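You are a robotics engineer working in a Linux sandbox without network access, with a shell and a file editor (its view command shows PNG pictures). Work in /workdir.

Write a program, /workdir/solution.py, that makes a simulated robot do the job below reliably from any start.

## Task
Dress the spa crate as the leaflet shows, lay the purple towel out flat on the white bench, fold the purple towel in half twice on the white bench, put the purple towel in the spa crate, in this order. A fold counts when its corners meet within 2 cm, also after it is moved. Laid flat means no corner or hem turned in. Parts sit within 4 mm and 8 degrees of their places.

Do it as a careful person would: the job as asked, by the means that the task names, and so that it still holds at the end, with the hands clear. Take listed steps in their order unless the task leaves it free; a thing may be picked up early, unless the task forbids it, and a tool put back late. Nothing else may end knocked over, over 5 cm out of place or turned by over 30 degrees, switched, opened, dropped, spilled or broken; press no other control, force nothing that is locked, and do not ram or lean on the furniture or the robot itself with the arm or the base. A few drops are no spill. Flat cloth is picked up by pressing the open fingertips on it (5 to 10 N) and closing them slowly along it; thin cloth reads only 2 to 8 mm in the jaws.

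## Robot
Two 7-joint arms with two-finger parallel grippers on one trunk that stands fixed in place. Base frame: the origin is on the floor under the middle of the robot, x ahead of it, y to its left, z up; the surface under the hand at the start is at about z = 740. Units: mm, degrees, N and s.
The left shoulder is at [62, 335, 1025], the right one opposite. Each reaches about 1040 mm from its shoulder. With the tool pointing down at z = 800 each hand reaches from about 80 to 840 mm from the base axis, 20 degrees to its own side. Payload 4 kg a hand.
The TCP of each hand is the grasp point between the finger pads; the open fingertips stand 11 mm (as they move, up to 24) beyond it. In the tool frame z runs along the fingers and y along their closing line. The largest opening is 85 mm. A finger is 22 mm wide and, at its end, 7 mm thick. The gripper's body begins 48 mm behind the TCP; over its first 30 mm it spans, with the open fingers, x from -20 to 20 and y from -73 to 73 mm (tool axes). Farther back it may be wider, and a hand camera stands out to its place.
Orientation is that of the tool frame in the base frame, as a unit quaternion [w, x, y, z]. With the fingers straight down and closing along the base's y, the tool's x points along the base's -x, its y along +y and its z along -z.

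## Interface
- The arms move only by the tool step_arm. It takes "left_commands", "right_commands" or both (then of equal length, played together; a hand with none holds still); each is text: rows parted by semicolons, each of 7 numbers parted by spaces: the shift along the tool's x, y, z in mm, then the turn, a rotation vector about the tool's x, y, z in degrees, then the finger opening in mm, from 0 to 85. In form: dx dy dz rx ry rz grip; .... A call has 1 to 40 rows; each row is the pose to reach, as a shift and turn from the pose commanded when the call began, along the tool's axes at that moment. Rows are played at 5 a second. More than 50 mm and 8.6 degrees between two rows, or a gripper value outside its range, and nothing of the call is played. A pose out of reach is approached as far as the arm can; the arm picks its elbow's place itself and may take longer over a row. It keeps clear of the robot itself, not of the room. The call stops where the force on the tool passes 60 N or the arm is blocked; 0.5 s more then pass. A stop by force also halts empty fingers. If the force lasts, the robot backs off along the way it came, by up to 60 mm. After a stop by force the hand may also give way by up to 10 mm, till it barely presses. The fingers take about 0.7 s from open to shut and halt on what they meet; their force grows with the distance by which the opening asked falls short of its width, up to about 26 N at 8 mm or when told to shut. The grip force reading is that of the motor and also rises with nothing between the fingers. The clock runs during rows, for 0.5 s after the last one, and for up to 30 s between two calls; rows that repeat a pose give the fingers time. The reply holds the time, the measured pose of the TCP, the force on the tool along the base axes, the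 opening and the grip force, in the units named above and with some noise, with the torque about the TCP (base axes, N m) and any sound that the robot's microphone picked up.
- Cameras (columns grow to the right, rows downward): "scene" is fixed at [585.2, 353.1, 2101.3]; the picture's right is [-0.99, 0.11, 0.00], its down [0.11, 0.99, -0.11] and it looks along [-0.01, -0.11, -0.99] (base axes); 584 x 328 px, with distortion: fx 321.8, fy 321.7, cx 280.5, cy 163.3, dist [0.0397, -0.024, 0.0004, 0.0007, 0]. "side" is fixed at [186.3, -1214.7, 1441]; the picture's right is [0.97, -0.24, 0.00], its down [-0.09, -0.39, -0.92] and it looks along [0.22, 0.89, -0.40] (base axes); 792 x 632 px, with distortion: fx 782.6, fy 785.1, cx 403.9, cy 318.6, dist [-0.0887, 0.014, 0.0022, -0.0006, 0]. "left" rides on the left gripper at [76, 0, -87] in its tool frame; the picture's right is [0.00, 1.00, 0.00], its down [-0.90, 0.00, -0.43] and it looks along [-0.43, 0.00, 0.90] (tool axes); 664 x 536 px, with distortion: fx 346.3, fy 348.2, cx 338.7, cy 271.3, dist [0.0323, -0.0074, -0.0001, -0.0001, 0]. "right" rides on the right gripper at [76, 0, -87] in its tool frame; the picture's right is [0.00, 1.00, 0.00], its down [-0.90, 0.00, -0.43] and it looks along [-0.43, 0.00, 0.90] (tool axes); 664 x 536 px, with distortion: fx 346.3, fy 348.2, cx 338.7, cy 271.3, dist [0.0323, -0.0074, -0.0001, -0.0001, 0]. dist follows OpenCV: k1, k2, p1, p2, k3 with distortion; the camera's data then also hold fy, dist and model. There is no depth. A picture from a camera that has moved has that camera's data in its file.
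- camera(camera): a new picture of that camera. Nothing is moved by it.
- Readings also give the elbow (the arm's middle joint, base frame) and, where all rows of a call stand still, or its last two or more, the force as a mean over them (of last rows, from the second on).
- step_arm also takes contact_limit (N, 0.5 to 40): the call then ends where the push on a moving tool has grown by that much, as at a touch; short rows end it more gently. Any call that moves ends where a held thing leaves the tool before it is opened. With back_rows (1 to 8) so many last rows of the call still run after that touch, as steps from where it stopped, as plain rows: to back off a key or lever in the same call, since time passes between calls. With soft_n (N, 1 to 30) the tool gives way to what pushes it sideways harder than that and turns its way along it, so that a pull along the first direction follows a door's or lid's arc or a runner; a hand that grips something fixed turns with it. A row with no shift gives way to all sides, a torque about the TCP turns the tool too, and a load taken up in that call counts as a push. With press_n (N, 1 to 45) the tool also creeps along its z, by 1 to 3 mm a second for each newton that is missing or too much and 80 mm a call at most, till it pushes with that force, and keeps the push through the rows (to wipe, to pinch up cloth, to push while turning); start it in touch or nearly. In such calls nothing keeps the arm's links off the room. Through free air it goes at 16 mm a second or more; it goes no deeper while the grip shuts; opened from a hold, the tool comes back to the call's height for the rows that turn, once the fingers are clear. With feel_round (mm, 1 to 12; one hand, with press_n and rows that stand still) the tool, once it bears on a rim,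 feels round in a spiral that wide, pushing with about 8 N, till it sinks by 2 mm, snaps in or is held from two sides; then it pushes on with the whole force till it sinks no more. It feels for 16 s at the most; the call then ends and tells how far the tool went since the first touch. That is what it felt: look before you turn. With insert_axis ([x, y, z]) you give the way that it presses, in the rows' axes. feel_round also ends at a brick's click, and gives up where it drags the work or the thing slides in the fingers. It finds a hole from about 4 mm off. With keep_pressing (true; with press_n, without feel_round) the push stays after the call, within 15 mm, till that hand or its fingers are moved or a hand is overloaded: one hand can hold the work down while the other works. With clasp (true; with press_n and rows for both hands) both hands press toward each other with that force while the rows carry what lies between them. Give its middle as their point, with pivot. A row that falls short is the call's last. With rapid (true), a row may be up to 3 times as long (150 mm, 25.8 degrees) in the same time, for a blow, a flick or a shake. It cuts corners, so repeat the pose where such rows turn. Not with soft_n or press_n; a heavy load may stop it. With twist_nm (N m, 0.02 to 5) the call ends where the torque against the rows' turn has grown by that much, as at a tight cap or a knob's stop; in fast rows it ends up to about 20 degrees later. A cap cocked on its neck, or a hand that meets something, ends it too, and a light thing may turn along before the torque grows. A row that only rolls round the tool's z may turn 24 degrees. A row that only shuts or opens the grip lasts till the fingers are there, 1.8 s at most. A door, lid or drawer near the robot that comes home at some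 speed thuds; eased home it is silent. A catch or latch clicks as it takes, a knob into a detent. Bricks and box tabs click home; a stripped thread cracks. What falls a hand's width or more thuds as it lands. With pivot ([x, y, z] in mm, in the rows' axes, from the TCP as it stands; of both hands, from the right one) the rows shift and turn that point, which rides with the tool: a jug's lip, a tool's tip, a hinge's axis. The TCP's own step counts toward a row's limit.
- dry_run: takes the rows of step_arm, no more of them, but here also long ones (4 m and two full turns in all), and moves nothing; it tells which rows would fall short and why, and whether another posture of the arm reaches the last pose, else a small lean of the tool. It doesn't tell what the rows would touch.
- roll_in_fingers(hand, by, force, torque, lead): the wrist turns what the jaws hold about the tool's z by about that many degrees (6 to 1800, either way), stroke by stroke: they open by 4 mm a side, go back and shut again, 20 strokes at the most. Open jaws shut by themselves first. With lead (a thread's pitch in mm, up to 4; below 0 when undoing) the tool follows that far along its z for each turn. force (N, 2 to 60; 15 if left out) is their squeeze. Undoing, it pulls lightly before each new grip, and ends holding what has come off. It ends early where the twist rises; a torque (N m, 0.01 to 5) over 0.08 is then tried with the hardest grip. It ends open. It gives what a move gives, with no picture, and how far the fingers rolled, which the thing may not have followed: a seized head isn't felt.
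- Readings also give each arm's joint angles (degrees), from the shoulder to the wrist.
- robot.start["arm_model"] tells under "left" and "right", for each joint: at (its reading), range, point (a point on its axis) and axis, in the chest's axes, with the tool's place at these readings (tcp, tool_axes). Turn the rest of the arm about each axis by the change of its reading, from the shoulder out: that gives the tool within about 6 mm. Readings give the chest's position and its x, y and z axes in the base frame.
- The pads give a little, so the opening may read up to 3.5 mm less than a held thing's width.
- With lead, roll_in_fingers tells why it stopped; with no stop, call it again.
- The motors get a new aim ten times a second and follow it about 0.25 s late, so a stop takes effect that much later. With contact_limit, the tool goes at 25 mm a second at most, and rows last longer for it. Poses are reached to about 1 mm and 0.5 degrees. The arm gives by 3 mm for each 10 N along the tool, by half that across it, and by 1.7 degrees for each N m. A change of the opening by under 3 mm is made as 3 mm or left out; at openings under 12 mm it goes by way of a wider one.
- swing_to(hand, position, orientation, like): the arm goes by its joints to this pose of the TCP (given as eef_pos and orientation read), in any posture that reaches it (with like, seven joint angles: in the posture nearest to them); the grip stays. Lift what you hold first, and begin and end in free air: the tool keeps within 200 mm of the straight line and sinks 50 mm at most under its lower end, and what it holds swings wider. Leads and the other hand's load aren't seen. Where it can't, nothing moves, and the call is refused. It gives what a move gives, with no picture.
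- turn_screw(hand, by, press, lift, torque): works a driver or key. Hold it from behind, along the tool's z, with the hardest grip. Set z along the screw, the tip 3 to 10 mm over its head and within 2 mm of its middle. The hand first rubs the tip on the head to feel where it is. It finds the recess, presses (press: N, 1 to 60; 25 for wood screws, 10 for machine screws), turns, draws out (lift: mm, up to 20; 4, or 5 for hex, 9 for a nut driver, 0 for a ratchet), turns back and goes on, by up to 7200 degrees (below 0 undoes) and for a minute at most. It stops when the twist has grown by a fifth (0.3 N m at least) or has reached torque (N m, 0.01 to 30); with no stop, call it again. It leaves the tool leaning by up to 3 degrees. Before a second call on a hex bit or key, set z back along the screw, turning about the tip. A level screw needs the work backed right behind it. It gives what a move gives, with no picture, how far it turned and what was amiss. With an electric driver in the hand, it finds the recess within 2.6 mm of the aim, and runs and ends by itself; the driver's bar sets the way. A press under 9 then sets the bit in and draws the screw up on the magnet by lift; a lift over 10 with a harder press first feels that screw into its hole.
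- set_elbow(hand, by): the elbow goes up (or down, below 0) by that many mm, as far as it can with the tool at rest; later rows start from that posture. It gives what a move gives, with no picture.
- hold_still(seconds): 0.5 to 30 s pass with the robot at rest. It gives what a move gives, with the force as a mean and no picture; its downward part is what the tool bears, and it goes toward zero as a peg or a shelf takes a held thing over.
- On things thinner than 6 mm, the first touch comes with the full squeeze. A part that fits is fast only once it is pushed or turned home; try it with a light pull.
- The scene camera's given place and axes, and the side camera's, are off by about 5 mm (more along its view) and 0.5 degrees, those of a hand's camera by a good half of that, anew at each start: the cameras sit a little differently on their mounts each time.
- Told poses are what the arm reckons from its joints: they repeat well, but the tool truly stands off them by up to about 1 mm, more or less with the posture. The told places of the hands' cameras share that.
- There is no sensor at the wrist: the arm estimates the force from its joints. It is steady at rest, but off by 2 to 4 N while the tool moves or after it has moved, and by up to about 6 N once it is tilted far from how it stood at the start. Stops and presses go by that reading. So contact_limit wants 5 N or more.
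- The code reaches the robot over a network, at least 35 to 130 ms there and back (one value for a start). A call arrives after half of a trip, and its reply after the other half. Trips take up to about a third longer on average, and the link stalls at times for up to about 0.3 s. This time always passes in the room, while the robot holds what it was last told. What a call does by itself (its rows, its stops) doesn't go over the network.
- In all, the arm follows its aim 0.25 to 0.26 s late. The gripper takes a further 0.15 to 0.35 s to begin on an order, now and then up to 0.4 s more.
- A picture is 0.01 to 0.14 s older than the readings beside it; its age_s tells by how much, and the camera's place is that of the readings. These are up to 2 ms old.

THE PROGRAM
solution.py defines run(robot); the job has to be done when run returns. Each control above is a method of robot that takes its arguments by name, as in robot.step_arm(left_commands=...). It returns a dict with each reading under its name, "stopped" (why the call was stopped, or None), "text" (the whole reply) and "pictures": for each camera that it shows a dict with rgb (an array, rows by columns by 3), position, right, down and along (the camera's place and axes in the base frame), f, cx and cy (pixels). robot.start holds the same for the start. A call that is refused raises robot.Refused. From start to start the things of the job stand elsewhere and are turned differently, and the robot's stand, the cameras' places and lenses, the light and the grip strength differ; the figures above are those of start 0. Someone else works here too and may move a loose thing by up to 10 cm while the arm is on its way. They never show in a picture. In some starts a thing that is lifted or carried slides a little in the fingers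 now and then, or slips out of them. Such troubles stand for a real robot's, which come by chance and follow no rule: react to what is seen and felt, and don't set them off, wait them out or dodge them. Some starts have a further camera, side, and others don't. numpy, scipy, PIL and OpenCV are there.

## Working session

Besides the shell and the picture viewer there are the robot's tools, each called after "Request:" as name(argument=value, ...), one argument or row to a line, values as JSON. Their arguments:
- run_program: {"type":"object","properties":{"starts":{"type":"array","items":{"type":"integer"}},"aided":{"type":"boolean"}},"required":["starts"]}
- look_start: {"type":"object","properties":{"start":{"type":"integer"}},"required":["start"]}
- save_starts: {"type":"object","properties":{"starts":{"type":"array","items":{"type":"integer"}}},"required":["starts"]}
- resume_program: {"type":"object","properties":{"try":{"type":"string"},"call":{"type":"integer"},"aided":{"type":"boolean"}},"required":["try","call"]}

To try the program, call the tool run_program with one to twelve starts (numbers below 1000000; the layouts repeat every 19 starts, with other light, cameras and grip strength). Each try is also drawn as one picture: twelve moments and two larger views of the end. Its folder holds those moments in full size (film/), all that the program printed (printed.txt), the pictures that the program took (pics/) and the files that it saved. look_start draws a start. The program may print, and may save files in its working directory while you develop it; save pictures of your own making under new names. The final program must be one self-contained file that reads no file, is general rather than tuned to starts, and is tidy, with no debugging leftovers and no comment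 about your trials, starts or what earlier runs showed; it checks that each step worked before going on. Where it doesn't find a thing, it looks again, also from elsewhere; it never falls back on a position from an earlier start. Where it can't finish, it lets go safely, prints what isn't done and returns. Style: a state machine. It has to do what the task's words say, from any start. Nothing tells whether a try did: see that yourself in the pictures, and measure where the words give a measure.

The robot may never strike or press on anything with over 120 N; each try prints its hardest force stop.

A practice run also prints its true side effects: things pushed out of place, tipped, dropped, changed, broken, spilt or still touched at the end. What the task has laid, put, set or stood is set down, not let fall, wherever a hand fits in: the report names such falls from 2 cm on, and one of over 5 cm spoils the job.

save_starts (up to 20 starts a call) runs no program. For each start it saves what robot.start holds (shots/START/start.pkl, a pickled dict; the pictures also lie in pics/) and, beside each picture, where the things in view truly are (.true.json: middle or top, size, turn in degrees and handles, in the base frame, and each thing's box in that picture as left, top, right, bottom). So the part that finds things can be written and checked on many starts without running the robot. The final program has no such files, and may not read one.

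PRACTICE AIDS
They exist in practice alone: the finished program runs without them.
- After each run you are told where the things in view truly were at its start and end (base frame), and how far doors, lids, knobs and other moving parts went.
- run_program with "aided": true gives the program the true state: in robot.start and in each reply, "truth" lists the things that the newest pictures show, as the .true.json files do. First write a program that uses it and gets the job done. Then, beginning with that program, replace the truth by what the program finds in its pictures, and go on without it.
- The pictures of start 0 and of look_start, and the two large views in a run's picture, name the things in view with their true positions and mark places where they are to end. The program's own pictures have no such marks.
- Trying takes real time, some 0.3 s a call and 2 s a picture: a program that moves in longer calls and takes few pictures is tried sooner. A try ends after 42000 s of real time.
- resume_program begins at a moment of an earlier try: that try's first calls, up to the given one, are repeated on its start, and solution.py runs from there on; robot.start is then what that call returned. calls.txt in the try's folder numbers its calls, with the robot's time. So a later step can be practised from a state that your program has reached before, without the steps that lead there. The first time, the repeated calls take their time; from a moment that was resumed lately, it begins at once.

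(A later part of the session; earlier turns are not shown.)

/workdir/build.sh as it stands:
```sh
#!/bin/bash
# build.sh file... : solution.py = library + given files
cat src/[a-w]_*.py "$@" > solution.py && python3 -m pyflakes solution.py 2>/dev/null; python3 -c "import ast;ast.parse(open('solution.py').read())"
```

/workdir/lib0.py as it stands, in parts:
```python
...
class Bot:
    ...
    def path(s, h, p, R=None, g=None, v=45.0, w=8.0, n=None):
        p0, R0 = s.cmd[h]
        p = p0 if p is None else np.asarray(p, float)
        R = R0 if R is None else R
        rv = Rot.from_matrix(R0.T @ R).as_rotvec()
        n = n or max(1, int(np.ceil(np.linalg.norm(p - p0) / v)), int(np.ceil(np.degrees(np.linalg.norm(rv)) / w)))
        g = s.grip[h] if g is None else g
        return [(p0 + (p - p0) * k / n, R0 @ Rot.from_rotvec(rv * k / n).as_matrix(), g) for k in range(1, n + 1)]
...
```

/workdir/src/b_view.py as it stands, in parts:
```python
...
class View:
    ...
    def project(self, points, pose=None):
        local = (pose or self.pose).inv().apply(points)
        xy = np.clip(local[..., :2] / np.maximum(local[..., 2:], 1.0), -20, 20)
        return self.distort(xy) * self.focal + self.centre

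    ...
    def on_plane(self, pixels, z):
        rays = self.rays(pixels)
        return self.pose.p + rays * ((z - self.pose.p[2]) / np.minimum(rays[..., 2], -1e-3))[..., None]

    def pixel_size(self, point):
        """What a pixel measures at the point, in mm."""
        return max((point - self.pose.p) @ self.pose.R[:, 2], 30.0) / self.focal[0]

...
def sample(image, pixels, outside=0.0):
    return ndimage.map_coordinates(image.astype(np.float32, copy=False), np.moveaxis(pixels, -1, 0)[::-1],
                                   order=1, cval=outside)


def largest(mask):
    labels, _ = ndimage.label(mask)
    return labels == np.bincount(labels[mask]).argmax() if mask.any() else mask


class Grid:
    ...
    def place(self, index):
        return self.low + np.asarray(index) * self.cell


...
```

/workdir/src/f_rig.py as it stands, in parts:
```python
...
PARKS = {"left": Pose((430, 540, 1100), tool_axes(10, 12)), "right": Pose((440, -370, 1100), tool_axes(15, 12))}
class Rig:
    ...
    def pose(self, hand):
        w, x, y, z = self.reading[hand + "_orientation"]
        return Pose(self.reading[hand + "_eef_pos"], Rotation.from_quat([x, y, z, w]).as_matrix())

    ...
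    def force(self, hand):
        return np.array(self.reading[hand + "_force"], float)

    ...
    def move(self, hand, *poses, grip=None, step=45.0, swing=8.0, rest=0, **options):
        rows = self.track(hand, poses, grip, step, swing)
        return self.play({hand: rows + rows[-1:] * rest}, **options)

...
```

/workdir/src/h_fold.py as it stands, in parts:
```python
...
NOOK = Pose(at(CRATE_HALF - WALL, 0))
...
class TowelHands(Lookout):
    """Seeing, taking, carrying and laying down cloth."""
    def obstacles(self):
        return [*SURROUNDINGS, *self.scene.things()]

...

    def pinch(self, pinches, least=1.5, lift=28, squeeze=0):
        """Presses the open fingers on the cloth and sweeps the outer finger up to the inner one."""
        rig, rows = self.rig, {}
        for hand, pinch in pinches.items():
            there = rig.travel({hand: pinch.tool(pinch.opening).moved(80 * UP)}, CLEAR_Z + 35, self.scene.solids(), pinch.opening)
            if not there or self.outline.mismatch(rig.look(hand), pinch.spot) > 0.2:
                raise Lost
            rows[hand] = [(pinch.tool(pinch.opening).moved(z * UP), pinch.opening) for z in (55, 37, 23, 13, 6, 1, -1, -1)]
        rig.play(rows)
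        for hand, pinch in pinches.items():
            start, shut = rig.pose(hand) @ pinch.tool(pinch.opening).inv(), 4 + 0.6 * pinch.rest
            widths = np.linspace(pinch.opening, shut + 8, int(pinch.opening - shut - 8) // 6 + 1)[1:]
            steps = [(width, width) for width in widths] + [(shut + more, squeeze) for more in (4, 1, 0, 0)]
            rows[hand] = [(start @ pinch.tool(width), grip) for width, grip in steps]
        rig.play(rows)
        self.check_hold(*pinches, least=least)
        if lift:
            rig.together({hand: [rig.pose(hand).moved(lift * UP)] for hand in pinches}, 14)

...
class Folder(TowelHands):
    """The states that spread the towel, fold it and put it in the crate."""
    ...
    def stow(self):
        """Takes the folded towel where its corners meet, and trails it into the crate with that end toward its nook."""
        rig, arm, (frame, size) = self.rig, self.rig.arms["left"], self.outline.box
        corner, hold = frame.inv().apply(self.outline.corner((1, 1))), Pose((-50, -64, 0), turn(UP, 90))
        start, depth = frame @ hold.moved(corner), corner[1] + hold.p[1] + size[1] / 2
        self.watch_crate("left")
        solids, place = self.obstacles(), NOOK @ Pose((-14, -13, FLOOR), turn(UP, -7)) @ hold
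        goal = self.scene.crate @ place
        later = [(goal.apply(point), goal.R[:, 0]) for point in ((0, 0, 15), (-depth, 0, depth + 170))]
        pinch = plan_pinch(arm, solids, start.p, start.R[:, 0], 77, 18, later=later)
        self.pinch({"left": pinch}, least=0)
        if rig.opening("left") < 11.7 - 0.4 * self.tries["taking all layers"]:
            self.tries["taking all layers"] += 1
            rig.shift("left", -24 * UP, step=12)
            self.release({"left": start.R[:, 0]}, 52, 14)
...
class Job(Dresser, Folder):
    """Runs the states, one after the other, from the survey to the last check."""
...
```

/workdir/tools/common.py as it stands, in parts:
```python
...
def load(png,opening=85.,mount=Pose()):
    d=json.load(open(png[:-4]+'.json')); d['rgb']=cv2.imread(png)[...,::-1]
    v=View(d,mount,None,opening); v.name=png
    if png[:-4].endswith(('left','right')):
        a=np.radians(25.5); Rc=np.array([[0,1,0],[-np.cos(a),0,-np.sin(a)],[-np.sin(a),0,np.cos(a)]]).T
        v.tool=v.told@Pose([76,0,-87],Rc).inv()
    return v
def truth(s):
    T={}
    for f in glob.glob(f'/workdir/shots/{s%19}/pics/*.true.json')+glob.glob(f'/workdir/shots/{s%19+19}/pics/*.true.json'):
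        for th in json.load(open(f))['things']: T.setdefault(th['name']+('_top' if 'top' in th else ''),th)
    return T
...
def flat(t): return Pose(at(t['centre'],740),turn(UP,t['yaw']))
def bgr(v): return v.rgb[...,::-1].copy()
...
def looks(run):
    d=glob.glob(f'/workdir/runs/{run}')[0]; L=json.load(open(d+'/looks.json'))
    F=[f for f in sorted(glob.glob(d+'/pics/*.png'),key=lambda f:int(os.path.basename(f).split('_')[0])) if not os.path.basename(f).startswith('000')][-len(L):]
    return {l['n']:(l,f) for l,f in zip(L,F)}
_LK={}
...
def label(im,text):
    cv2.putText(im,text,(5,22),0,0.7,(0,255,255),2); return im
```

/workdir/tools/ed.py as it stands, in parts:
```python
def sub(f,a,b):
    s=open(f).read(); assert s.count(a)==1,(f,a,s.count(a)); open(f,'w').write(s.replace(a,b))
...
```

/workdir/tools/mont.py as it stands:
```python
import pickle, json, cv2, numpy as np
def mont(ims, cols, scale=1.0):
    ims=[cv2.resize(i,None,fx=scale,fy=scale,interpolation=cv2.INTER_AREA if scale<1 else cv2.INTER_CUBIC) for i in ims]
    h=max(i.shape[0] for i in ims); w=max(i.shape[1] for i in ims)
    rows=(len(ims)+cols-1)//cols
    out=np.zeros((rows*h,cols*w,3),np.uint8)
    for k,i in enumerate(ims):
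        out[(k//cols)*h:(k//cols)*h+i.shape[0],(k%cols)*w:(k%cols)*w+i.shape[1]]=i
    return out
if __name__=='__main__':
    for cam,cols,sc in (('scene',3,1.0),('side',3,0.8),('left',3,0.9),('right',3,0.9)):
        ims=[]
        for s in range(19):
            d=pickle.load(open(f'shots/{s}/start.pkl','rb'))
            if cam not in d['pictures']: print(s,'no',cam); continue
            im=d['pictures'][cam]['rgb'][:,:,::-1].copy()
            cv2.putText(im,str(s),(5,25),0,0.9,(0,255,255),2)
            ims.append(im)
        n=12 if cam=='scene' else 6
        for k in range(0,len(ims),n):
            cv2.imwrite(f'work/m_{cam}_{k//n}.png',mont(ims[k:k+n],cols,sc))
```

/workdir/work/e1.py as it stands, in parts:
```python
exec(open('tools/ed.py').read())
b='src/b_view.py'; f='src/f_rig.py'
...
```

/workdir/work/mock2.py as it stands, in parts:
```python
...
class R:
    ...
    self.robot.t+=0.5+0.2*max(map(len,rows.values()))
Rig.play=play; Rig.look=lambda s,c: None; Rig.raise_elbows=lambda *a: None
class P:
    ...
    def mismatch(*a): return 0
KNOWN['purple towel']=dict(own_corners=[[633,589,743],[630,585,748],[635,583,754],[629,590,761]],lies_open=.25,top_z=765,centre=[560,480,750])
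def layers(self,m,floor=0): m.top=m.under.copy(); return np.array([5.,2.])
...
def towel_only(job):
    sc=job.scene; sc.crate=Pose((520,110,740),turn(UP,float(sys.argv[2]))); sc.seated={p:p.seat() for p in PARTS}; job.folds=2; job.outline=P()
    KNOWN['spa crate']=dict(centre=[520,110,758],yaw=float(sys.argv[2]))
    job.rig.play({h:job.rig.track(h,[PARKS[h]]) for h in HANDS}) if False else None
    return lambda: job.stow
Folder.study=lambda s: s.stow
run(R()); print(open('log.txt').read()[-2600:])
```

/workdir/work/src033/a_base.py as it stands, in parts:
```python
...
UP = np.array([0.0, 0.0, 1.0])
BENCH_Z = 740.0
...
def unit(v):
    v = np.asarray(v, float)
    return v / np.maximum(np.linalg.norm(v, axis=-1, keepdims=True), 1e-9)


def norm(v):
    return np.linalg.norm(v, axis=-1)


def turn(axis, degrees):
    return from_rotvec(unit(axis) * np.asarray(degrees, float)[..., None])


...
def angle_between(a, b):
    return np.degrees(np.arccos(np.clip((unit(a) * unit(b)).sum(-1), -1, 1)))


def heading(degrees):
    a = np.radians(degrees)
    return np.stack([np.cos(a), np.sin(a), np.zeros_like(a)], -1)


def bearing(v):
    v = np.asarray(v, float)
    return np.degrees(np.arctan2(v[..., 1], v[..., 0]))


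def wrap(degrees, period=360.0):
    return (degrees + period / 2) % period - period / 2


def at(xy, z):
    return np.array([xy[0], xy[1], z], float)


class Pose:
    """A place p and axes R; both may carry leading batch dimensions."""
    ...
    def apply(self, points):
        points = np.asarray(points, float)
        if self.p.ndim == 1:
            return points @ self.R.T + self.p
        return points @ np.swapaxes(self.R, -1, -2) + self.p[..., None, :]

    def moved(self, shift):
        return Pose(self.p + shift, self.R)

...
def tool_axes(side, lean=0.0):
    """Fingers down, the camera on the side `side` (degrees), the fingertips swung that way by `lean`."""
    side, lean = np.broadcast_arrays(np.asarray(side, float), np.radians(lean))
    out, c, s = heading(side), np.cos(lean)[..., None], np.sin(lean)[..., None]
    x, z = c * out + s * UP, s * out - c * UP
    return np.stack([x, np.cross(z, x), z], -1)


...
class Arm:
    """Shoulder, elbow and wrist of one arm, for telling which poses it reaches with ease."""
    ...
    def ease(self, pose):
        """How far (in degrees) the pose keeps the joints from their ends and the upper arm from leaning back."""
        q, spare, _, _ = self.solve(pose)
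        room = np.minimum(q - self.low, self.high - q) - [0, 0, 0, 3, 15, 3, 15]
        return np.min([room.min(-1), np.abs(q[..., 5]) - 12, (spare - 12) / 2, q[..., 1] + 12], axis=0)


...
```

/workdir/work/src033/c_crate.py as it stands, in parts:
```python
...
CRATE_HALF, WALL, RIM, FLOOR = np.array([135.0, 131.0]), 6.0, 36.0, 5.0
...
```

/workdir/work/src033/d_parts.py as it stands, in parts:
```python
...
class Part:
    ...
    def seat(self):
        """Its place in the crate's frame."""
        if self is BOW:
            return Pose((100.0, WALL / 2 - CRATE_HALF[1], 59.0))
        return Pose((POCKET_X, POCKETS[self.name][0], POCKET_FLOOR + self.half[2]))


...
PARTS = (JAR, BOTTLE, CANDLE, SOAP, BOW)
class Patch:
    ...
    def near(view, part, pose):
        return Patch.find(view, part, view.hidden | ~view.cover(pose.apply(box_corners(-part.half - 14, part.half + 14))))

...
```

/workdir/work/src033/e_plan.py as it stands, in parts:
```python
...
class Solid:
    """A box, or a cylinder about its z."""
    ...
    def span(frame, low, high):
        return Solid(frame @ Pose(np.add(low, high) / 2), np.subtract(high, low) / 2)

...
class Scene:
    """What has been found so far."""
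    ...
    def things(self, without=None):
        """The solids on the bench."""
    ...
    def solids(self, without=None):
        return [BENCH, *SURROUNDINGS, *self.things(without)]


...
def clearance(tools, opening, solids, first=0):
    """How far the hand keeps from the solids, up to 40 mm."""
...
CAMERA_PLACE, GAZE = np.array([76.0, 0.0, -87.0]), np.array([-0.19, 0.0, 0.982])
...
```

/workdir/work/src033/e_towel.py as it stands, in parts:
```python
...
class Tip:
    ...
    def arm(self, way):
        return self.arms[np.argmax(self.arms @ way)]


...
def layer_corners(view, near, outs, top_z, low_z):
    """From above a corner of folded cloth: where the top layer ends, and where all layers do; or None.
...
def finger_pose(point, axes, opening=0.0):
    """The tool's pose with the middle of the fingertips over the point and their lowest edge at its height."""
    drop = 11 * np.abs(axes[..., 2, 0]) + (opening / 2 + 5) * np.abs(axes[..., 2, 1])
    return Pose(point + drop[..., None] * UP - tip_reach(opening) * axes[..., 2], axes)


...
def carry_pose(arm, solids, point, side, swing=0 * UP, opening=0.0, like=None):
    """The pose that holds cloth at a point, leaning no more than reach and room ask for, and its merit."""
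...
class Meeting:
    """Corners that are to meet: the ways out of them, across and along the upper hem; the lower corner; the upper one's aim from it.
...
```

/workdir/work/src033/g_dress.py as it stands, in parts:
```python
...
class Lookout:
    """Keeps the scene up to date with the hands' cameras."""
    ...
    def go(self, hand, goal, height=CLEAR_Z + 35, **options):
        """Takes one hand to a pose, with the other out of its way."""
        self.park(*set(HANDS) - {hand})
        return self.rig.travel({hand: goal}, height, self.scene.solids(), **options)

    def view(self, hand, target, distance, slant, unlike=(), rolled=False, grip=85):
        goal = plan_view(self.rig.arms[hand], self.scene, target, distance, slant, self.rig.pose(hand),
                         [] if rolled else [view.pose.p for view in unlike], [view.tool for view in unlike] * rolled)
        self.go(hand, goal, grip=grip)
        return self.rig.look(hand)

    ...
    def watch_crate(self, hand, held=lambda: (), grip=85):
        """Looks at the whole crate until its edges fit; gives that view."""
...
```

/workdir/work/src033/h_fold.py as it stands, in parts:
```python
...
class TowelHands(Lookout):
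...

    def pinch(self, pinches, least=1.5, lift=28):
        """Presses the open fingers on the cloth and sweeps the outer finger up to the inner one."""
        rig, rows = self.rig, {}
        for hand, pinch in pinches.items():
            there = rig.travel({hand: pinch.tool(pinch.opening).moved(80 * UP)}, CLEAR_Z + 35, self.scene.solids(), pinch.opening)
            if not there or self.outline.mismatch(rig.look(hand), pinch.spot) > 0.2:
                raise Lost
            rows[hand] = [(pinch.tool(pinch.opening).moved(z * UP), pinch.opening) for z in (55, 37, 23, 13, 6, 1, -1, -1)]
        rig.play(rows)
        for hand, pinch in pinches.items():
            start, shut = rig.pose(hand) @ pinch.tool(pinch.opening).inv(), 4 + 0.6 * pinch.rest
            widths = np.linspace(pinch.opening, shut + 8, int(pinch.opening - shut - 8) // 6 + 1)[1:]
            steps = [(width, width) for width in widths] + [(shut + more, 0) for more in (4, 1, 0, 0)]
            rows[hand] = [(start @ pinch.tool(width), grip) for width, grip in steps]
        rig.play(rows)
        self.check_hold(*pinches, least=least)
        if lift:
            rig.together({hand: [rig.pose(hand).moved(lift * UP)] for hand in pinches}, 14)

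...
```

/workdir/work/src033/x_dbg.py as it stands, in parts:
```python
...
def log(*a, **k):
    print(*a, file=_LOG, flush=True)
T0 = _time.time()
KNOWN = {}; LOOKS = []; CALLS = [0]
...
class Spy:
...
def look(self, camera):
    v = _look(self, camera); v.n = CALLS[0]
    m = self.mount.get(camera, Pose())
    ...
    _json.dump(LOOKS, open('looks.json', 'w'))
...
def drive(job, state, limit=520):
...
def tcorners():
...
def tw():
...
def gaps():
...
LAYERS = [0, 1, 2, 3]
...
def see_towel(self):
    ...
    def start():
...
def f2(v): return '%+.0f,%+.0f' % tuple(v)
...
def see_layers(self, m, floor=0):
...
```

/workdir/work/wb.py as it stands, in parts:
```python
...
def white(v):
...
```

```bash
cd /workdir; sed -n 1,125p src/a_base.py; grep -n "GAZE\|CAMERA_PLACE" src/*.py | head
```

```text
import time
from collections import Counter
from dataclasses import dataclass, replace
from functools import cached_property
from itertools import combinations, product

import cv2
import numpy as np
from scipy import ndimage
from scipy.spatial.transform import Rotation

HANDS = ("left", "right")
UP = np.array([0.0, 0.0, 1.0])
BENCH_Z = 740.0


# ---------------------------------------------------------------- geometry

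def unit(v):
    v = np.asarray(v, float)
    return v / np.maximum(np.linalg.norm(v, axis=-1, keepdims=True), 1e-9)


def norm(v):
    return np.linalg.norm(v, axis=-1)


def turn(axis, degrees):
    return from_rotvec(unit(axis) * np.asarray(degrees, float)[..., None])


def rotvec(matrix):
    return np.degrees(Rotation.from_matrix(matrix).as_rotvec())


def from_rotvec(degrees):
    return Rotation.from_rotvec(np.radians(degrees)).as_matrix()


def angle_between(a, b):
    return np.degrees(np.arccos(np.clip((unit(a) * unit(b)).sum(-1), -1, 1)))


def heading(degrees):
    a = np.radians(degrees)
    return np.stack([np.cos(a), np.sin(a), np.zeros_like(a)], -1)


def bearing(v):
    v = np.asarray(v, float)
    return np.degrees(np.arctan2(v[..., 1], v[..., 0]))


def wrap(degrees, period=360.0):
    return (degrees + period / 2) % period - period / 2


def at(xy, z):
    return np.array([xy[0], xy[1], z], float)


class Pose:
    """A place p and axes R; both may carry leading batch dimensions."""

    def __init__(self, p=(0, 0, 0), R=np.eye(3)):
        p, R = np.asarray(p, float), np.asarray(R, float)
        batch = np.broadcast_shapes(p.shape[:-1], R.shape[:-2])
        self.p, self.R = np.broadcast_to(p, batch + (3,)), np.broadcast_to(R, batch + (3, 3))

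    def __matmul__(self, other):
        return Pose(self.p + (self.R @ other.p[..., None])[..., 0], self.R @ other.R)

    def __getitem__(self, index):
        return Pose(self.p[index], self.R[index])

    def inv(self):
        back = np.swapaxes(self.R, -1, -2)
        return Pose(-(back @ self.p[..., None])[..., 0], back)

    def apply(self, points):
        points = np.asarray(points, float)
        if self.p.ndim == 1:
            return points @ self.R.T + self.p
        return points @ np.swapaxes(self.R, -1, -2) + self.p[..., None, :]

    def moved(self, shift):
        return Pose(self.p + shift, self.R)

    def backed(self, mm):
        return Pose(self.p - mm * self.R[..., 2], self.R)

    def at_height(self, z):
        return Pose(at(self.p, z), self.R)

    def nudged(self, change, axes=np.eye(3)):
        """Shifted and turned about its own place by six numbers (mm, degrees) along the given axes."""
        return Pose(self.p + change[..., :3] @ axes.T, from_rotvec(change[..., 3:6] @ axes.T) @ self.R)

    @property
    def yaw(self):
        return bearing(self.R[..., 0])

    @staticmethod
    def stack(poses):
        return Pose([x.p for x in poses], [x.R for x in poses])


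def tool_axes(side, lean=0.0):
    """Fingers down, the camera on the side `side` (degrees), the fingertips swung that way by `lean`."""
    side, lean = np.broadcast_arrays(np.asarray(side, float), np.radians(lean))
    out, c, s = heading(side), np.cos(lean)[..., None], np.sin(lean)[..., None]
    x, z = c * out + s * UP, s * out - c * UP
    return np.stack([x, np.cross(z, x), z], -1)


def box_corners(low, high):
    return np.array(list(product(*zip(low, high))), float)


def between(a, b, share):
    return Pose(a.p + (b.p - a.p) * share, a.R @ from_rotvec(rotvec(a.R.T @ b.R) * share))


# ---------------------------------------------------------------- the arms

src/e_plan.py:245:CAMERA_PLACE, GAZE = np.array([76.0, 0.0, -87.0]), np.array([-0.19, 0.0, 0.982])
src/e_plan.py:252:    gaze = axes @ GAZE
src/e_plan.py:253:    tools = Pose(target - distance * gaze - axes @ CAMERA_PLACE, axes)
```

```bash
cd /workdir; cat >> src/e_plan.py <<'E'


def plan_glance(arm, scene, target, toward, slant, near):
    """A pose that shows the target from close by, looking toward that bearing, and as low as allowed: at that slant at most."""
    less, aside, roll, dip = np.array(list(product((0, 7, 14, 22), (-10, 0, 10), np.arange(0.0, 360, 15), (8, 23, 38)))).T
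    sights = tool_axes(toward + aside, slant - less)
    axes = sights @ turn(UP, roll) @ turn((0, 1, 0), dip)
    tools = Pose(target - 215 * sights[..., 2] - axes @ CAMERA_PLACE, axes)
    floor = Solid.span(Pose(), (0, -1000, 0), (1000, 1000, BENCH_Z + 45))
    merit = 2 * np.minimum(arm.ease(tools), 18) + 5 * np.minimum(clearance(tools, 85, [floor, *scene.solids()]), 20)
    merit -= less + 0.5 * np.abs(aside) + 0.15 * angle_between(axes[..., 2], -UP) + 0.04 * angle_between(axes[..., 0], near.R[:, 0])
    return tools[merit.argmax()]
E
cat > tools/gl.py <<'E'
exec(open('/workdir/tools/common.py').read())
st=pickle.load(open('/workdir/shots/0/start.pkl','rb')); arm=Arm(st['arm_model']['left'],np.array(st['chest position']))
def test(sc,target,outs,name):
    s=''
    for az in (-25,0,45,90,115):
        out=np.cos(np.radians(az))*outs[0]+np.sin(np.radians(az))*outs[1]
        t=plan_glance(arm,sc,target,bearing(-out),54,PARKS['left']); ray=target-t.apply(CAMERA_PLACE)
        s+=' | %2.0f %+3.0f lean%2.0f e%2.0f c%2.0f'%(angle_between(ray,-UP),wrap(bearing(ray)-bearing(-out)),angle_between(t.R[:,2],-UP),arm.ease(t),clearance(t,85,sc.solids()))
    print(name,s)
for s in range(19):
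    T=truth(s); sc=Scene(); sc.crate=flat(T['spa crate']); sc.seated={p:p.seat() for p in PARTS}
    lf=[k for k in T if 'leaflet' in k]
    if s==0: print(list(T))
    n=sc.crate@NOOK; test(sc,n.apply((-35,-35,15)),n.R.T[1::-1],'%2d yaw %4.0f'%(s,sc.crate.yaw))
sc=Scene()
for x,y,a in ((600,600,0),(520,640,0),(650,560,-20),(700,600,-30),(480,660,15)):
    test(sc,np.array([x,y,750.]),np.array([heading(90+a),heading(a)]),'%d %d %d'%(x,y,a))
E
time python tools/gl.py; grep -h "release" runs/034_start*/log.txt | grep "('l'" | awk '$0~/75[0-9]\.\]/' | head -0; grep -h -A0 "^  pinch" runs/033_start31*/log.txt 2>/dev/null | head -1
```

```text
['spa crate', 'citrus lotion bottle', 'bath salts jar', 'guest soap', 'red votive candle', 'yellow clip bow', 'purple towel', 'white bench_top', 'spa crate_top', 'spa crate leaflet', 'spa goods board']
 0 yaw  110  | 54  +0 lean35 e26 c34 | 40  +0 lean19 e19 c33 | 32 -10 lean34 e11 c40 | 54 -10 lean35 e17 c40 | 54  +0 lean32 e20 c40
 1 yaw   95  | 54  +0 lean35 e23 c31 | 40  +0 lean10 e18 c40 | 40  +0 lean19 e17 c40 | 54  +0 lean32 e22 c40 | 54  +0 lean16 e27 c33
 2 yaw -108  | 47 +10 lean14 e21 c31 | 40 +10 lean10 e20 c40 | 40  +0 lean10 e23 c40 | 54  +0 lean16 e18 c40 | 54  +0 lean16 e51 c33
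 3 yaw   90  | 54  +0 lean16 e18 c33 | 54  +0 lean35 e19 c40 | 54  +0 lean32 e18 c40 | 54  +0 lean16 e35 c40 | 54  +0 lean16 e49 c33
 4 yaw  -89  | 47  +0 lean14 e22 c33 | 40  +0 lean10 e17 c40 | 32  +0 lean 6 e28 c40 | 47  +0 lean14 e18 c40 | 54  +0 lean35 e34 c36
 5 yaw -170  | 54  +0 lean16 e18 c33 | 54  +0 lean16 e31 c40 | 54  -0 lean16 e48 c40 | 54  +0 lean16 e22 c40 | 54  +0 lean32 e16 c26
 6 yaw   86  | 54  +0 lean32 e20 c40 | 47  +0 lean14 e18 c40 | 47  +0 lean14 e23 c40 | 54  +0 lean16 e29 c40 | 54  +0 lean16 e42 c33
 7 yaw  174  | 54  +0 lean16 e39 c33 | 54  +0 lean16 e47 c40 | 54  +0 lean16 e33 c40 | 47  +0 lean14 e27 c40 | 47 +10 lean14 e20 c40
 8 yaw -168  | 54  +0 lean16 e28 c33 | 54  +0 lean16 e35 c40 | 54  +0 lean16 e48 c40 | 54  +0 lean16 e23 c40 | 47  +0 lean14 e28 c40
 9 yaw -162  | 47 -10 lean14 e20 c40 | 47  +0 lean 9 e21 c40 | 54  +0 lean16 e45 c40 | 54  +0 lean16 e29 c40 | 54  +0 lean32 e20 c40
10 yaw  102  | 54  +0 lean16 e26 c33 | 54  +0 lean32 e22 c40 | 54 -10 lean35 e18 c40 | 54  +0 lean16 e23 c40 | 54  +0 lean16 e38 c33
11 yaw -180  | 54 -10 lean16 e21 c36 | 54  +0 lean16 e33 c40 | 54  +0 lean16 e42 c40 | 54  +0 lean32 e24 c40 | 54 +10 lean35 e21 c40
12 yaw   59  | 40 +10 lean19 e16 c33 | 47 -10 lean14 e16 c40 | 54  +0 lean16 e19 c40 | 54  +0 lean16 e40 c40 | 54  +0 lean16 e49 c33
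13 yaw  150  | 54  +0 lean16 e44 c33 | 54  +0 lean16 e34 c29 | 32 +10 lean10 e30 c22 | 32  +0 lean11 e10 c19 | 40 -10 lean19 e16 c33
14 yaw -113  | 40 +10 lean19 e23 c33 | 32  +0 lean 6 e19 c40 | 40 -10 lean19 e26 c40 | 54  +0 lean35 e29 c40 | 54  +0 lean16 e43 c33
15 yaw  170  | 54  +0 lean16 e42 c33 | 54  +0 lean16 e51 c40 | 54  +0 lean16 e29 c40 | 47  +0 lean14 e24 c40 | 47 +10 lean14 e15 c40
16 yaw  161  | 54  +0 lean16 e50 c33 | 54  +0 lean16 e43 c40 | 54  +0 lean16 e21 c40 | 47  +0 lean14 e16 c40 | 47 -10 lean14 e16 c31
17 yaw   89  | 54  +0 lean31 e18 c40 | 47  +0 lean14 e21 c40 | 47  +0 lean14 e24 c40 | 54  +0 lean16 e29 c40 | 54  +0 lean16 e43 c33
18 yaw    0  | 54  +0 lean16 e44 c33 | 54  +0 lean16 e17 c40 | 40  +0 lean19 e20 c40 | 32 +10 lean10 e10 c40 | 32 -10 lean18 e14 c40
600 600 0  | 40  +0 lean 2 e51 c25 | 32  +0 lean 6 e49 c40 | 40  +0 lean 2 e21 c40 | 40  +0 lean 2 e23 c40 | 47  +0 lean 9 e16 c40
520 640 0  | 32 +10 lean22 e23 c20 | 32 +10 lean10 e28 c 3 | 40 -10 lean 2 e44 c28 | 47  +0 lean 9 e30 c40 | 54  +0 lean32 e23 c40
650 560 -20  | 47  +0 lean 9 e20 c36 | 40  +0 lean10 e31 c40 | 32  +0 lean 6 e32 c40 | 40  +0 lean10 e26 c40 | 54 -10 lean35 e29 c40
700 600 -30  | 32  +0 lean10 e26 c39 | 32  +0 lean18 e21 c40 | 32 -10 lean10 e 6 c40 | 32  +0 lean10 e22 c40 | 54 -10 lean35 e26 c40
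480 660 15  | 32 +10 lean29 e34 c19 | 32 +10 lean10 e25 c-9 | 32 -10 lean26 e35 c10 | 47  +0 lean 9 e36 c35 | 54  -0 lean35 e21 c40
real	0m6.678s
user	0m5.881s
sys	0m0.746s
```

```bash
cd /workdir; cp exp.py work/exp034.py; exec 2>&1; python - <<'E'
exec(open('tools/ed.py').read())
sub(h,"least=1.5, lift=28, squeeze=0):","least=1.5, lift=28):")
sub(h,"(shut + more, squeeze)","(shut + more, 0)")
sub(h,"NOOK @ Pose((-14, -13, FLOOR), turn(UP, -7))","NOOK @ Pose((-26, -13, FLOOR), turn(UP, -7))")
E
cat > exp.py <<'E'
def run(robot):
    job = Job(Spy(robot)); rig = job.rig; arm = rig.arms['left']; N = Counter()
    job.count = lambda *a: None
    def rec(kind, **k): open('rec.jsonl', 'a').write(_json.dumps(dict(kind=kind, n=CALLS[0], trial=N['s'], **k), default=lambda a: np.round(np.asarray(a, float), 3).tolist()) + '\n')
    def gap(): k = tcorners(); return max(norm((a - b)[:2]) for a in k for b in k)
    def state(word, m, floor):
        k = tcorners()[LAYERS]; o = (job.scene.crate @ NOOK).p if floor else k[0]
        log('  STATE', word, 'max %.0f' % gap(), *['%.0f,%.0f,%.0f' % (*(m.outs @ (c - o)), c[2] - 740 - floor) for c in k])
    def inspect(word, m, floor, ways=(0, 45, 90)):
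        proud = job.see_layers(m, floor); ns = [CALLS[0]]; state(word, m, floor); k = tcorners()[LAYERS]
        if gap() > 60: return
        top = m.top if proud is not None else k[3]; outer = top + (np.clip(proud, 0, 30) @ m.outs if proud is not None else 0)
        for az in ways:
            out = heading(az)[:2] @ m.outs; slant = 54
            if floor: slant = np.clip(np.degrees(np.arctan(((m.outs @ ((job.scene.crate @ NOOK).p - outer) - 3) / np.maximum(m.outs @ out, 0.01)).min() / 29)), 30, 54)
            job.go('left', plan_glance(arm, job.scene, at((top + outer) / 2, BENCH_Z + floor + 10), bearing(-out), slant, rig.pose('left')), grip=85)
            rig.look('left'); ns.append(CALLS[0])
        rec('inspect', word=word, ns=ns, ways=ways, top=top, proud=proud, outs=m.outs, under=m.under, k=k, k2=tcorners()[LAYERS], floor=floor, crate=[*job.scene.crate.p, job.scene.crate.yaw], white=rig.white['left'])
    def best(point, out, opening):
        options = [carry_pose(arm, job.obstacles(), point, bearing(out) + s, opening=opening) for s in (0, 180)]
        return max(options, key=lambda o: o[1] - 0.03 * angle_between(o[0].R[:, 0], rig.pose('left').R[:, 0]))[0].R
    def stroke(spot, way, R, opening, step=4):
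        tool = finger_pose(spot, R, opening)
        if not job.go('left', tool.moved(70 * UP), grip=opening): log('  stroke unreachable'); return
        rig.move('left', tool.moved(20 * UP), step=20)
        stop = rig.move('left', tool, tool, tool.moved(way), step=step, rest=2); f = rig.force('left')
        rig.move('left', *(tool.moved(way + z * UP) for z in (8, 25, 80)), step=25)
        log('    stroke', way.round(), 'lean %.0f' % angle_between(R[:, 2], -UP), f.round(), stop)
    def vpush(m, floor):
        k = tcorners()[LAYERS] @ m.outs.T; outer, inner, out = k.max(0), k.min(0), unit(m.outs.sum(0))
        a = at((outer + 7) @ m.outs - 4 * out, BENCH_Z + floor + 1.5); R = best(a + 8 * UP, out, 30)
        walls = [s for s in job.scene.things() if s.half[2] > 5]
        for _ in range(4):
            room = clearance(finger_pose(a, R, 30), 30, walls)
            if room > 1: break
            a = a - 2 * out
        else: log('  VPUSH no room %.0f' % room); return False
        b = at((inner - 4) @ m.outs - 4 * out, a[2]); tool = finger_pose(a, R, 30)
        if not job.go('left', tool.moved(70 * UP), grip=30): log('  VPUSH unreachable'); return False
        rig.move('left', tool.moved(20 * UP), step=20)
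        rig.move('left', tool, tool, tool.moved(b - a), step=3, rest=2); f = rig.force('left'); rig.look('scene'); state('vheld', m, floor)
        rig.move('left', tool, step=6); rig.move('left', tool.moved(80 * UP), step=25)
        log('    vpush', f2(m.outs @ (b - a)), 'lean %.0f' % angle_between(R[:, 2], -UP), f.round()); return True
    def square(m):
        nook, out = job.scene.crate @ NOOK, m.outs.sum(0); top = at(tcorners()[LAYERS][3], BENCH_Z)
        way, spot = nook.apply((-2, -2, 0)) - top, top - 80 * out + (FLOOR + 14) * UP; R = best(spot + way, out, 36)
        stroke(spot, way, R, 36); rig.look('scene'); state('nook', m, FLOOR)
        stroke(nook.apply((-80, -110, FLOOR + 14)), -np.array([32, 38]) @ m.outs, R, 36); rig.look('scene'); m.under = nook.apply((-45, -40, 0))
    measure = job.measure_fold
    def measure_fold():
        if job.folds < 2 or not job.meetings: return measure()
        m = job.meetings.pop(); N['s'] += 1
        inspect('bench', m, 0, (0, 45, 90, 115))
        if 15 < gap() < 36 and vpush(m, 0):
            rig.look('scene'); m.under = at(tcorners()[LAYERS].mean(0), BENCH_Z); inspect('bench-v', m, 0)
        return job.study if gap() < 29 else job.start_over
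    job.measure_fold = measure_fold
    def square_up():
        job.watch_crate('left'); nook = job.scene.crate @ NOOK; m = Meeting(nook.R.T[1::-1], nook.apply((-35, -32, 0)))
        inspect('laid', m, FLOOR, (-25, 0, 45, 90, 115))
        for what in ('sv', 'vs')[(START + N['s']) % 2]:
            if gap() > 50: break
            if what == 's': square(m); inspect('pulled', m, FLOOR)
            elif gap() > 12 and vpush(m, FLOOR): rig.look('scene'); m.under = at(tcorners()[LAYERS].mean(0), BENCH_Z); inspect('crate-v', m, FLOOR)
        if _time.time() - T0 > 3300: return None
        job.see_towel(); job.stowed = False; return job.fetch
    job.square_up = square_up
    over = job.start_over
    def start_over(): return over() if _time.time() - T0 < 3500 else None
    job.start_over = start_over
    drive(job, towel_only(job), 5000); log('END t=%.0f real=%.0f' % (job.rig.robot.t, _time.time() - T0), tw(), gaps())
E
./build.sh src/x_dbg.py exp.py; python tools/names.py | grep -v unused
python - <<'E'
s=open('/workdir/work/mock2.py').read()
s=s.replace("Rig.look=lambda s,c: None;","Rig.look=lambda s,c: s.white.setdefault('left',(0.1,0.2));")
s=s.replace("    return lambda: job.stow\n","    job.meetings=[Meeting(np.array([[0,1.,0],[1,0,0]]),np.array([633,589,740.]))]\n    return job.measure_fold\n")
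s=s.replace("[[633,589,743],[630,585,748],[635,583,754],[629,590,761]]","[[633,589,743],[630,575,748],[635,583,754],[619,590,761]]")
s=s.replace("Folder.study=lambda s: s.stow","""Folder.study=lambda s: s.stow
Folder.fetch=lambda s: None; TowelHands.see_towel=lambda s: None
def wc(s,h):
    N_[0]+=1
    if N_[0]==2: KNOWN['purple towel']['own_corners']=(s.scene.crate@NOOK).apply([(-45,-40,8),(-38,-35,13),(-35,-33,19),(-33,-50,25)])
N_=[0]; Lookout.watch_crate=wc""")
open('/workdir/work/mock3.py','w').write(s)
E
python work/mock3.py 400 100; python work/mock3.py 401 -170 | tail -12
```

```text
  STATE bench max 19 0,0,3 -14,-3,8 -6,2,14 1,-14,21
  STATE vheld max 19 0,0,3 -14,-3,8 -6,2,14 1,-14,21
    vpush -26,-27 lean 0 [0. 0. 0.]
  STATE bench-v max 19 0,0,3 -14,-3,8 -6,2,14 1,-14,21
<lambda> #0 t=37 real=0  
stow #0 t=37 real=0  
  pinch #0 ['l [583. 525.] c1@69 lean 0/28 m-1'] [13.0]
  release #0 [('l', array([458., 145., 758.]), 13.0, array([0., 0., 0.]))]
square_up #0 t=63 real=1  
  STATE laid max 17 -40,-45,3 -35,-38,8 -33,-35,14 -50,-33,20
  STATE vheld max 17 -40,-45,3 -35,-38,8 -33,-35,14 -50,-33,20
    vpush -28,-23 lean 30 [0. 0. 0.]
  STATE crate-v max 17 -40,-45,3 -35,-38,8 -33,-35,14 -50,-33,20
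    stroke [-53.  22.   0.] lean 0 [0. 0. 0.] None
  STATE nook max 17 -40,-45,3 -35,-38,8 -33,-35,14 -50,-33,20
    stroke [ 38. -32.   0.] lean 0 [0. 0. 0.] None
  STATE pulled max 17 -40,-45,3 -35,-38,8 -33,-35,14 -50,-33,20
<lambda> #0 t=158 real=2  
END t=158 real=2 T 421,177,8 415,183,13 413,186,19 429,191,25 open 0.25 top 25 gaps 01:9 02:12 03:16 12:4 13:16 23:17

square_up #0 t=68 real=1  
  STATE laid max 17 -40,-45,3 -35,-38,8 -33,-35,14 -50,-33,20
    stroke [-22. -53.   0.] lean 0 [0. 0. 0.] None
  STATE nook max 17 -40,-45,3 -35,-38,8 -33,-35,14 -50,-33,20
    stroke [32. 38.  0.] lean 0 [0. 0. 0.] None
  STATE pulled max 17 -40,-45,3 -35,-38,8 -33,-35,14 -50,-33,20
  STATE vheld max 17 -40,-45,3 -35,-38,8 -33,-35,14 -50,-33,20
    vpush -28,-23 lean 45 [0. 0. 0.]
  STATE crate-v max 17 -40,-45,3 -35,-38,8 -33,-35,14 -50,-33,20
<lambda> #0 t=136 real=2  
END t=136 real=2 T 452,11,8 446,5,13 443,3,19 438,19,25 open 0.25 top 25 gaps 01:9 02:12 03:16 12:4 13:16 23:17
```

```bash
cd /workdir; sed -i 's/R = best(a + 8 \* UP, out, 30)/R = best(a + 35 * UP - 15 * out, out, 30)/' exp.py; ./build.sh src/x_dbg.py exp.py; python work/mock3.py 400 100 | grep -i vpush; python work/mock3.py 401 -170 | grep -i vpush;  python work/mock3.py 401 0 | grep -i "vpush\|Err"
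```

```text
    vpush -26,-27 lean 0 [0. 0. 0.]
    vpush -28,-23 lean 0 [0. 0. 0.]
    vpush -26,-27 lean 0 [0. 0. 0.]
    vpush -28,-23 lean 0 [0. 0. 0.]
    vpush -26,-27 lean 0 [0. 0. 0.]
    vpush -28,-23 lean 0 [0. 0. 0.]
```

```bash
cd /workdir; for s in 400 404 407 416 402; do echo == $s; sed -n '/^fold_lengthwise/,/^fold_across\|^start_over/p' runs/034_start$s/log.txt | grep -E "layers|pinch|under" | sed -E "s/ +/ /g; s/\['l \[[^]]*\] //; s/lean.*'\]//; s/ #[0-9]+//; s/ true .*//; s/f1 //; s/max [0-9]+ //" | tr '\n' ' ' | sed 's/ layers/\n layers/g' | head -12; echo; done
```

```text
== 400
 pinch c0@42  [2.7, 2.7]  under l True -3,-0  under r True -0,-2 
 layers try0 TRUE -18,-7 z [ 3 18] undererr +6,-0 toperr -0,+1 proud +18,+5  pinch c3@44  [3.0]  under l True -1,-1 
 layers try1 TRUE +3,-17 z [ 3 16] undererr -2,-1 toperr +0,+1 proud -2,+15 
 layers try0 TRUE -14,-1 z [ 3 10] undererr -3,+1 toperr -1,-1 proud +13,+1  pinch c0@45  [4.9]  under l True -4,-1 
 layers try1 TRUE -22,+2 z [ 3 13] undererr -5,+1 toperr -1,+1 proud +21,+1  pinch c0@44  [6.5]  under l True -3,-1 
 layers try2 TRUE +14,-10 z [3 3] undererr -5,+4 toperr -2,+4 proud -0,+5  pinch c1@39  [4.6]  under l True -3,-5 
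 layers try3 TRUE -26,-1 z [5 8] undererr -4,-5 toperr -2,+6 proud +27,-0  pinch c0@43  [4.9]  under l True -4,-2 
 layers try4 TRUE +18,-16 z [4 3] undererr -5,-1 toperr -1,+3 proud -1,+11  pinch c1@42  [4.6]  under l True 
 layers try5 TRUE +15,-11 z [19 5] undererr +26,-17 toperr +1,+6 proud -2,+5 
== 404
 pinch c3@44  [4.0, 3.6]  under l True -2,+1  under r True -3,-1 
 layers try0 TRUE -1,-23 z [3 9] undererr -1,+0 toperr +1,+1 proud +0,+22  pinch c0@42  [5.2]  under l False +5,-3 
 layers try1 TRUE +3,-23 z [3 9] undererr +2,-5 toperr -28,+16 proud +25,+6  pinch c0@65  [8.4]  under l False 
 layers try2 TRUE +73,+14 z [3 3] undererr +41,+30 toperr -2,+10 proud -1,+0  pinch c1@34  [4.0]  under l True +53,+3 
 layers try3 TRUE +65,-23 z [3 9] undererr +51,+2 toperr -1,+3 proud -2,+17  pinch c0@43  [6.4] 
 layers try4 TRUE +68,-25 z [3 8] undererr +54,-4 toperr -1,+4 proud -2,+17  pinch c0@43  [6.0] 
 layers try5 TRUE +65,-24 z [ 3 11] undererr +51,-3 toperr -2,+2 proud -2,+22  pinch c0@43  [2.4, 3.6]  under l True +2,+2  under r True -2,-2 
 layers try0 TRUE -14,-16 z [ 3 12] undererr +1,-3 toperr -3,+2 proud +16,+14  pinch c3@46  [4.4]  under l False +6,-2 
 layers try1 TRUE +5,-9 z [3 6] undererr +8,-3 toperr -4,+2 proud +1,+7 
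 layers try0 TRUE -10,-2 z [10 11] undererr -0,+8 toperr -3,-2 proud +14,+4  pinch c0@48  [5.6]  under l False +3,-0 
 layers try1 TRUE -12,+1 z [10 14] undererr +1,+1 toperr -2,+3 proud +14,+1  pinch c0@45  [6.0]  under l True -1,+2 
 layers try2 TRUE +12,-1 z [ 9 13] undererr -3,+2 toperr -1,+2 proud -0,+2  pinch c1@35  [4.0]  under l False +2,+1 

== 407
 pinch c3@45  [3.6, 2.9]  under l True +0,-1  under r True -2,-4 
 layers try0 TRUE -9,-13 z [4 9] undererr -5,+2 toperr -1,+2 proud +13,+10  pinch c0@44  [4.3]  under l False +4,-2 
 layers try1 TRUE -4,-16 z [5 9] undererr +5,-3 toperr -11,+4 proud +17,+10  pinch c0@52  [4.9]  under l False +5,-2 
 layers try2 TRUE +31,-16 z [4 3] undererr +5,-4 toperr -0,+2 proud -2,-1  pinch c1@39  [4.0]  under l False +5,-17 
 layers try3 TRUE -9,-29 z [4 9] undererr +7,-17 toperr +1,-3 proud +10,+30  pinch c0@45  [4.9]  under l False +15,-2 
 layers try4 TRUE +30,-7 z [3 3] undererr +8,-9 toperr +1,+2 proud -2,-2  pinch c1@30  [4.0]  under l False +11,-8 
 layers try5 TRUE -15,-24 z [5 8] undererr +12,-10 toperr +18,+6 proud -1,+16 
 layers try0 TRUE -13,+0 z [ 8 18] undererr -4,+9 toperr -1,-0 proud +16,-1  pinch c3@45  [3.6]  under l True -3,+1 
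 layers try1 TRUE -9,+7 z [10 18] undererr -5,-1 toperr -1,-1 proud +10,+2  pinch c3@46  [4.3]  under l True -3,+0 
 layers try2 TRUE -7,+3 z [ 8 18] undererr +2,-2 toperr -0,-0 proud +8,-0 
== 416
 pinch c2@42  [3.2, 3.6]  under l True +0,-2  under r False -4,-0 
 layers try0 TRUE -13,-7 z [3 9] undererr -5,-1 toperr +1,+1 proud +12,+4  pinch c1@43  [7.5]  under l True -2,-4 
 layers try1 TRUE -27,-15 z [3 8] undererr -2,-4 toperr +1,+5 proud +26,+9  pinch c1@41  [5.2]  under l True -1,-4 
 layers try2 TRUE -19,-13 z [3 9] undererr -6,-4 toperr -2,+3 proud +21,+8  pinch c1@44  [5.6]  under l True +0,-5 
 layers try3 TRUE -9,-15 z [3 9] undererr -4,-4 toperr -2,+3 proud +14,+11  pinch c1@44  [5.2]  under l True -1,-5 
 layers try4 TRUE +2,-14 z [3 9] undererr -5,-4 toperr -1,+0 proud +5,+13 
 layers try0 TRUE -4,-3 z [ 3 14] undererr -2,+6 toperr -1,+0 proud +5,+3 
== 402
 pinch c3@42  [4.6, 4.9]  under l True +0,-1  under r True -1,-5 
 layers try0 TRUE +12,-17 z [3 7] undererr -9,-5 toperr +2,+2 proud -3,+14  pinch c0@41  [2.7]  under l True -3,-0 
 layers try1 TRUE +1,-4 z [3 9] undererr -4,-0 toperr +2,+1 proud -2,+3  pinch c0@42  [3.4]  under l True -1,-3 
 layers try2 TRUE -0,-11 z [ 3 14] undererr -13,-3 toperr +3,+0 proud -3,+10  pinch c0@42  [4.9]  under l True -3,-2 
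 layers try3 TRUE -32,-23 z [3 8] undererr +5,-5 toperr +12,+12 proud +19,+9  pinch c0@28  [4.9]  under l True -2,-3 
 layers try4 TRUE -6,-12 z [3 8] undererr -2,-2 toperr +3,+2 proud +3,+10 
 layers try0 TRUE +9,-6 z [ 3 13] undererr -3,+3 toperr +1,+2 proud -2,+4  pinch c2@39  [4.2]  under l False -1,-7 
 layers try1 TRUE +1,-1 z [ 4 12] undererr +1,-12 toperr +1,-0 proud -2,+0  pinch c2@44  [4.6]  under l False +5,-18 
 layers try2 TRUE -1,-15 z [ 4 12] undererr +7,-18 toperr -1,-1 proud +4,+15  pinch c3@46  [4.2]  under l False +6,-4 
 layers try3 TRUE -5,+7 z [ 3 16] undererr +10,-3 toperr -1,-1 proud +7,-0 
```

```bash
cd /workdir; cat > tools/f1data.py <<'E'
exec(open('/workdir/tools/common.py').read())
import re
D=[]
for d in sorted(glob.glob('/workdir/runs/03[0124]_start*')):
    run=os.path.basename(d)
    for l in open(d+'/log.txt'):
        m=re.match(r'\s+layers #(\d+) f1 try(\d) TRUE (\S+) .*undererr (\S+)',l)
        if not m: continue
        n=int(m.group(1)); L,f=(_LK.get(run) or _LK.setdefault(run,looks(run)))[n]
        v=look(run,n); k=np.array(v.truth['purple towel']['own_corners'])
        aim=v.on_plane(v.project(v.tool.apply(CAMERA_PLACE+250*GAZE)),751)
        o=np.argsort(norm((k-aim)[:,:2])); a,b=k[o[:2]],k[o[2:]]
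        true=np.array(eval(m.group(3)),float); ue=np.array(eval(m.group(4)),float)
        side=unit(at(a.mean(0)-b.mean(0),0)); ahead=np.cross(side,UP); ahead*=np.sign(ahead[0]); outs=np.array([ahead,side])
        if norm(outs@(a[1]-a[0])-true)>norm(outs@(a[0]-a[1])-true): a=a[::-1]
        D.append(dict(run=run,n=n,f=f,opening=L['opening'],mount=L['mount'],k=a,outs=outs,under=at(a[0]+ue@outs,740),tries=int(m.group(2))))
pickle.dump(D,open('/workdir/work/f1.pkl','wb')); print(len(D))
E
time python tools/f1data.py
```

```text
Traceback (most recent call last):
  File "/workdir/tools/f1data.py", line 9, in <module>
    n=int(m.group(1)); L,f=(_LK.get(run) or _LK.setdefault(run,looks(run)))[n]
                           ~~~~~~~~~~~~~~~~~~~~~~~~~~~~~~~~~~~~~~~~~~~~~~~~^^^
KeyError: 111

real	0m0.648s
user	0m0.635s
sys	0m0.055s
```

```bash
cd /workdir; for r in 030_start101 031_start205 032_start214 034_start400; do python - <<E
import json,glob
L=json.load(open('/workdir/runs/$r/looks.json')); print('$r',len(L),len(glob.glob('/workdir/runs/$r/pics/*.png')),[l['n'] for l in L][20:45])
E
grep -m3 "layers" runs/$r/log.txt | cut -c1-40; done; df -h /workdir | tail -1
```

```text
030_start101 81 0 [71, 73, 75, 78, 90, 92, 94, 96, 101, 102, 111, 113, 117, 122, 124, 126, 128, 130, 135, 140, 142, 144, 146, 151, 156]
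    layers #111 f1 try0 TRUE -23,-11 max
    layers #122 f1 try1 TRUE -6,-16 max 
    layers #124 f1 try0 TRUE -9,+3 max 9
031_start205 118 0 [58, 64, 67, 76, 78, 81, 83, 86, 98, 100, 102, 111, 113, 115, 117, 119, 127, 129, 131, 133, 135, 144, 146, 149, 151]
    layers #370 f1 try0 TRUE +2,-6 max 7
    layers #373 f1 try0 TRUE -9,+5 max 1
    layers #390 f2 try0 TRUE +3,-8 +12,-
032_start214 71 0 [77, 79, 81, 83, 97, 99, 101, 103, 108, 109, 119, 121, 125, 130, 133, 135, 139, 145, 147, 149, 151, 156, 161, 163, 165]
    layers #119 f1 try0 TRUE +5,-11 max 
    layers #130 f1 try1 TRUE +7,-15 max 
    layers #133 f1 try0 TRUE +7,-0 max 7
034_start400 86 90 [60, 72, 74, 76, 81, 86, 93, 95, 108, 110, 112, 119, 121, 133, 135, 137, 139, 153, 155, 157, 164, 166, 178, 180, 182]
    layers #218 f1 try0 TRUE -18,-7 max 
    layers #230 f1 try1 TRUE +3,-17 max 
    layers #232 f1 try0 TRUE -14,-1 max 
/dev/vda        252G  3.6G   78G   5% /
```

```bash
cd /workdir; ls runs/033_start310/pics | wc -l; mkdir -p keep; cp -r runs/033_start* runs/034_start* keep/; du -sh keep; sed -i "s#/workdir/runs/{run}#/workdir/keep/{run}#" tools/common.py; sed -i "s#runs/03\[0124\]_start#keep/034_start#" tools/f1data.py; python tools/f1data.py
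cat > work/sil.py <<'E'
def cloth_points(view, near, within=45):
    """The pixels at which the outline of the cloth has a sharp outward corner, within so many mm of a place."""
    size, mask = view.pixel_size(near), largest(ndimage.binary_opening(view.mask("purple")))
    rims = cv2.findContours(mask.astype(np.uint8), cv2.RETR_EXTERNAL, cv2.CHAIN_APPROX_NONE)[0]
    if not rims:
        return np.zeros((0, 2))
    rim = ndimage.gaussian_filter1d(max(rims, key=len)[:, 0].astype(float), 1, axis=0, mode="wrap")
    ahead, behind = (unit(np.roll(rim, k, 0) - rim) for k in (-ARM, ARM))
    bend = (ahead[:, 0] * behind[:, 1] < ahead[:, 1] * behind[:, 0]) * (180 - angle_between(ahead, behind))
    sharp = (bend > BEND) & (bend == ndimage.maximum_filter1d(bend, 7, mode="wrap")) & (norm(rim - view.project(near)) * size < within)
    sharp &= sample(ndimage.binary_dilation(view.hidden, iterations=4), rim) < 0.5
    return (rim - 2 * unit(ahead + behind))[sharp]
ARM,BEND=5,33
E
cat > tools/f1ev.py <<'E'
exec(open('/workdir/tools/common.py').read()); exec(open('/workdir/work/sil.py').read())
D=pickle.load(open('/workdir/work/f1.pkl','rb')); ims=[]
for d in D[int(sys.argv[1]):int(sys.argv[2])]:
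    v=load(d['f'],d['opening'],Pose(*d['mount'])); k=d['k']; P=cloth_points(v,at(k[1],748),50)
    seen=layer_corners(v,d['under'],d['outs'],751,745)
    px=v.project(k); c=px[1].astype(int); W=48; S=3
    im=cv2.copyMakeBorder(bgr(v),100,100,100,100,0)[c[1]+100-W:c[1]+100+W,c[0]+100-W:c[0]+100+W]
    im=cv2.resize((np.clip(im/ np.percentile(im,80),0,1)**0.7*255).astype(np.uint8),None,fx=S,fy=S,interpolation=cv2.INTER_CUBIC)
    q=lambda p: tuple(map(int,(p-c+W+0.5)*S))
    for p,col in zip(px,[(0,0,255),(0,255,255)]): cv2.circle(im,q(p),3,col,-1)
    for p in P: cv2.circle(im,q(p),7,(0,160,0),2)
    if seen: cv2.drawMarker(im,q(v.project(at(seen[0],751))),(255,0,0),cv2.MARKER_CROSS,12,2)
    ims.append(label(im,d['run'][-3:]+' #%d'%d['n']))
cv2.imwrite('/workdir/work/a.png',mont(ims,8,0.8))
E
python tools/f1ev.py 0 40
```

```text
352
1.4G	keep
70
```

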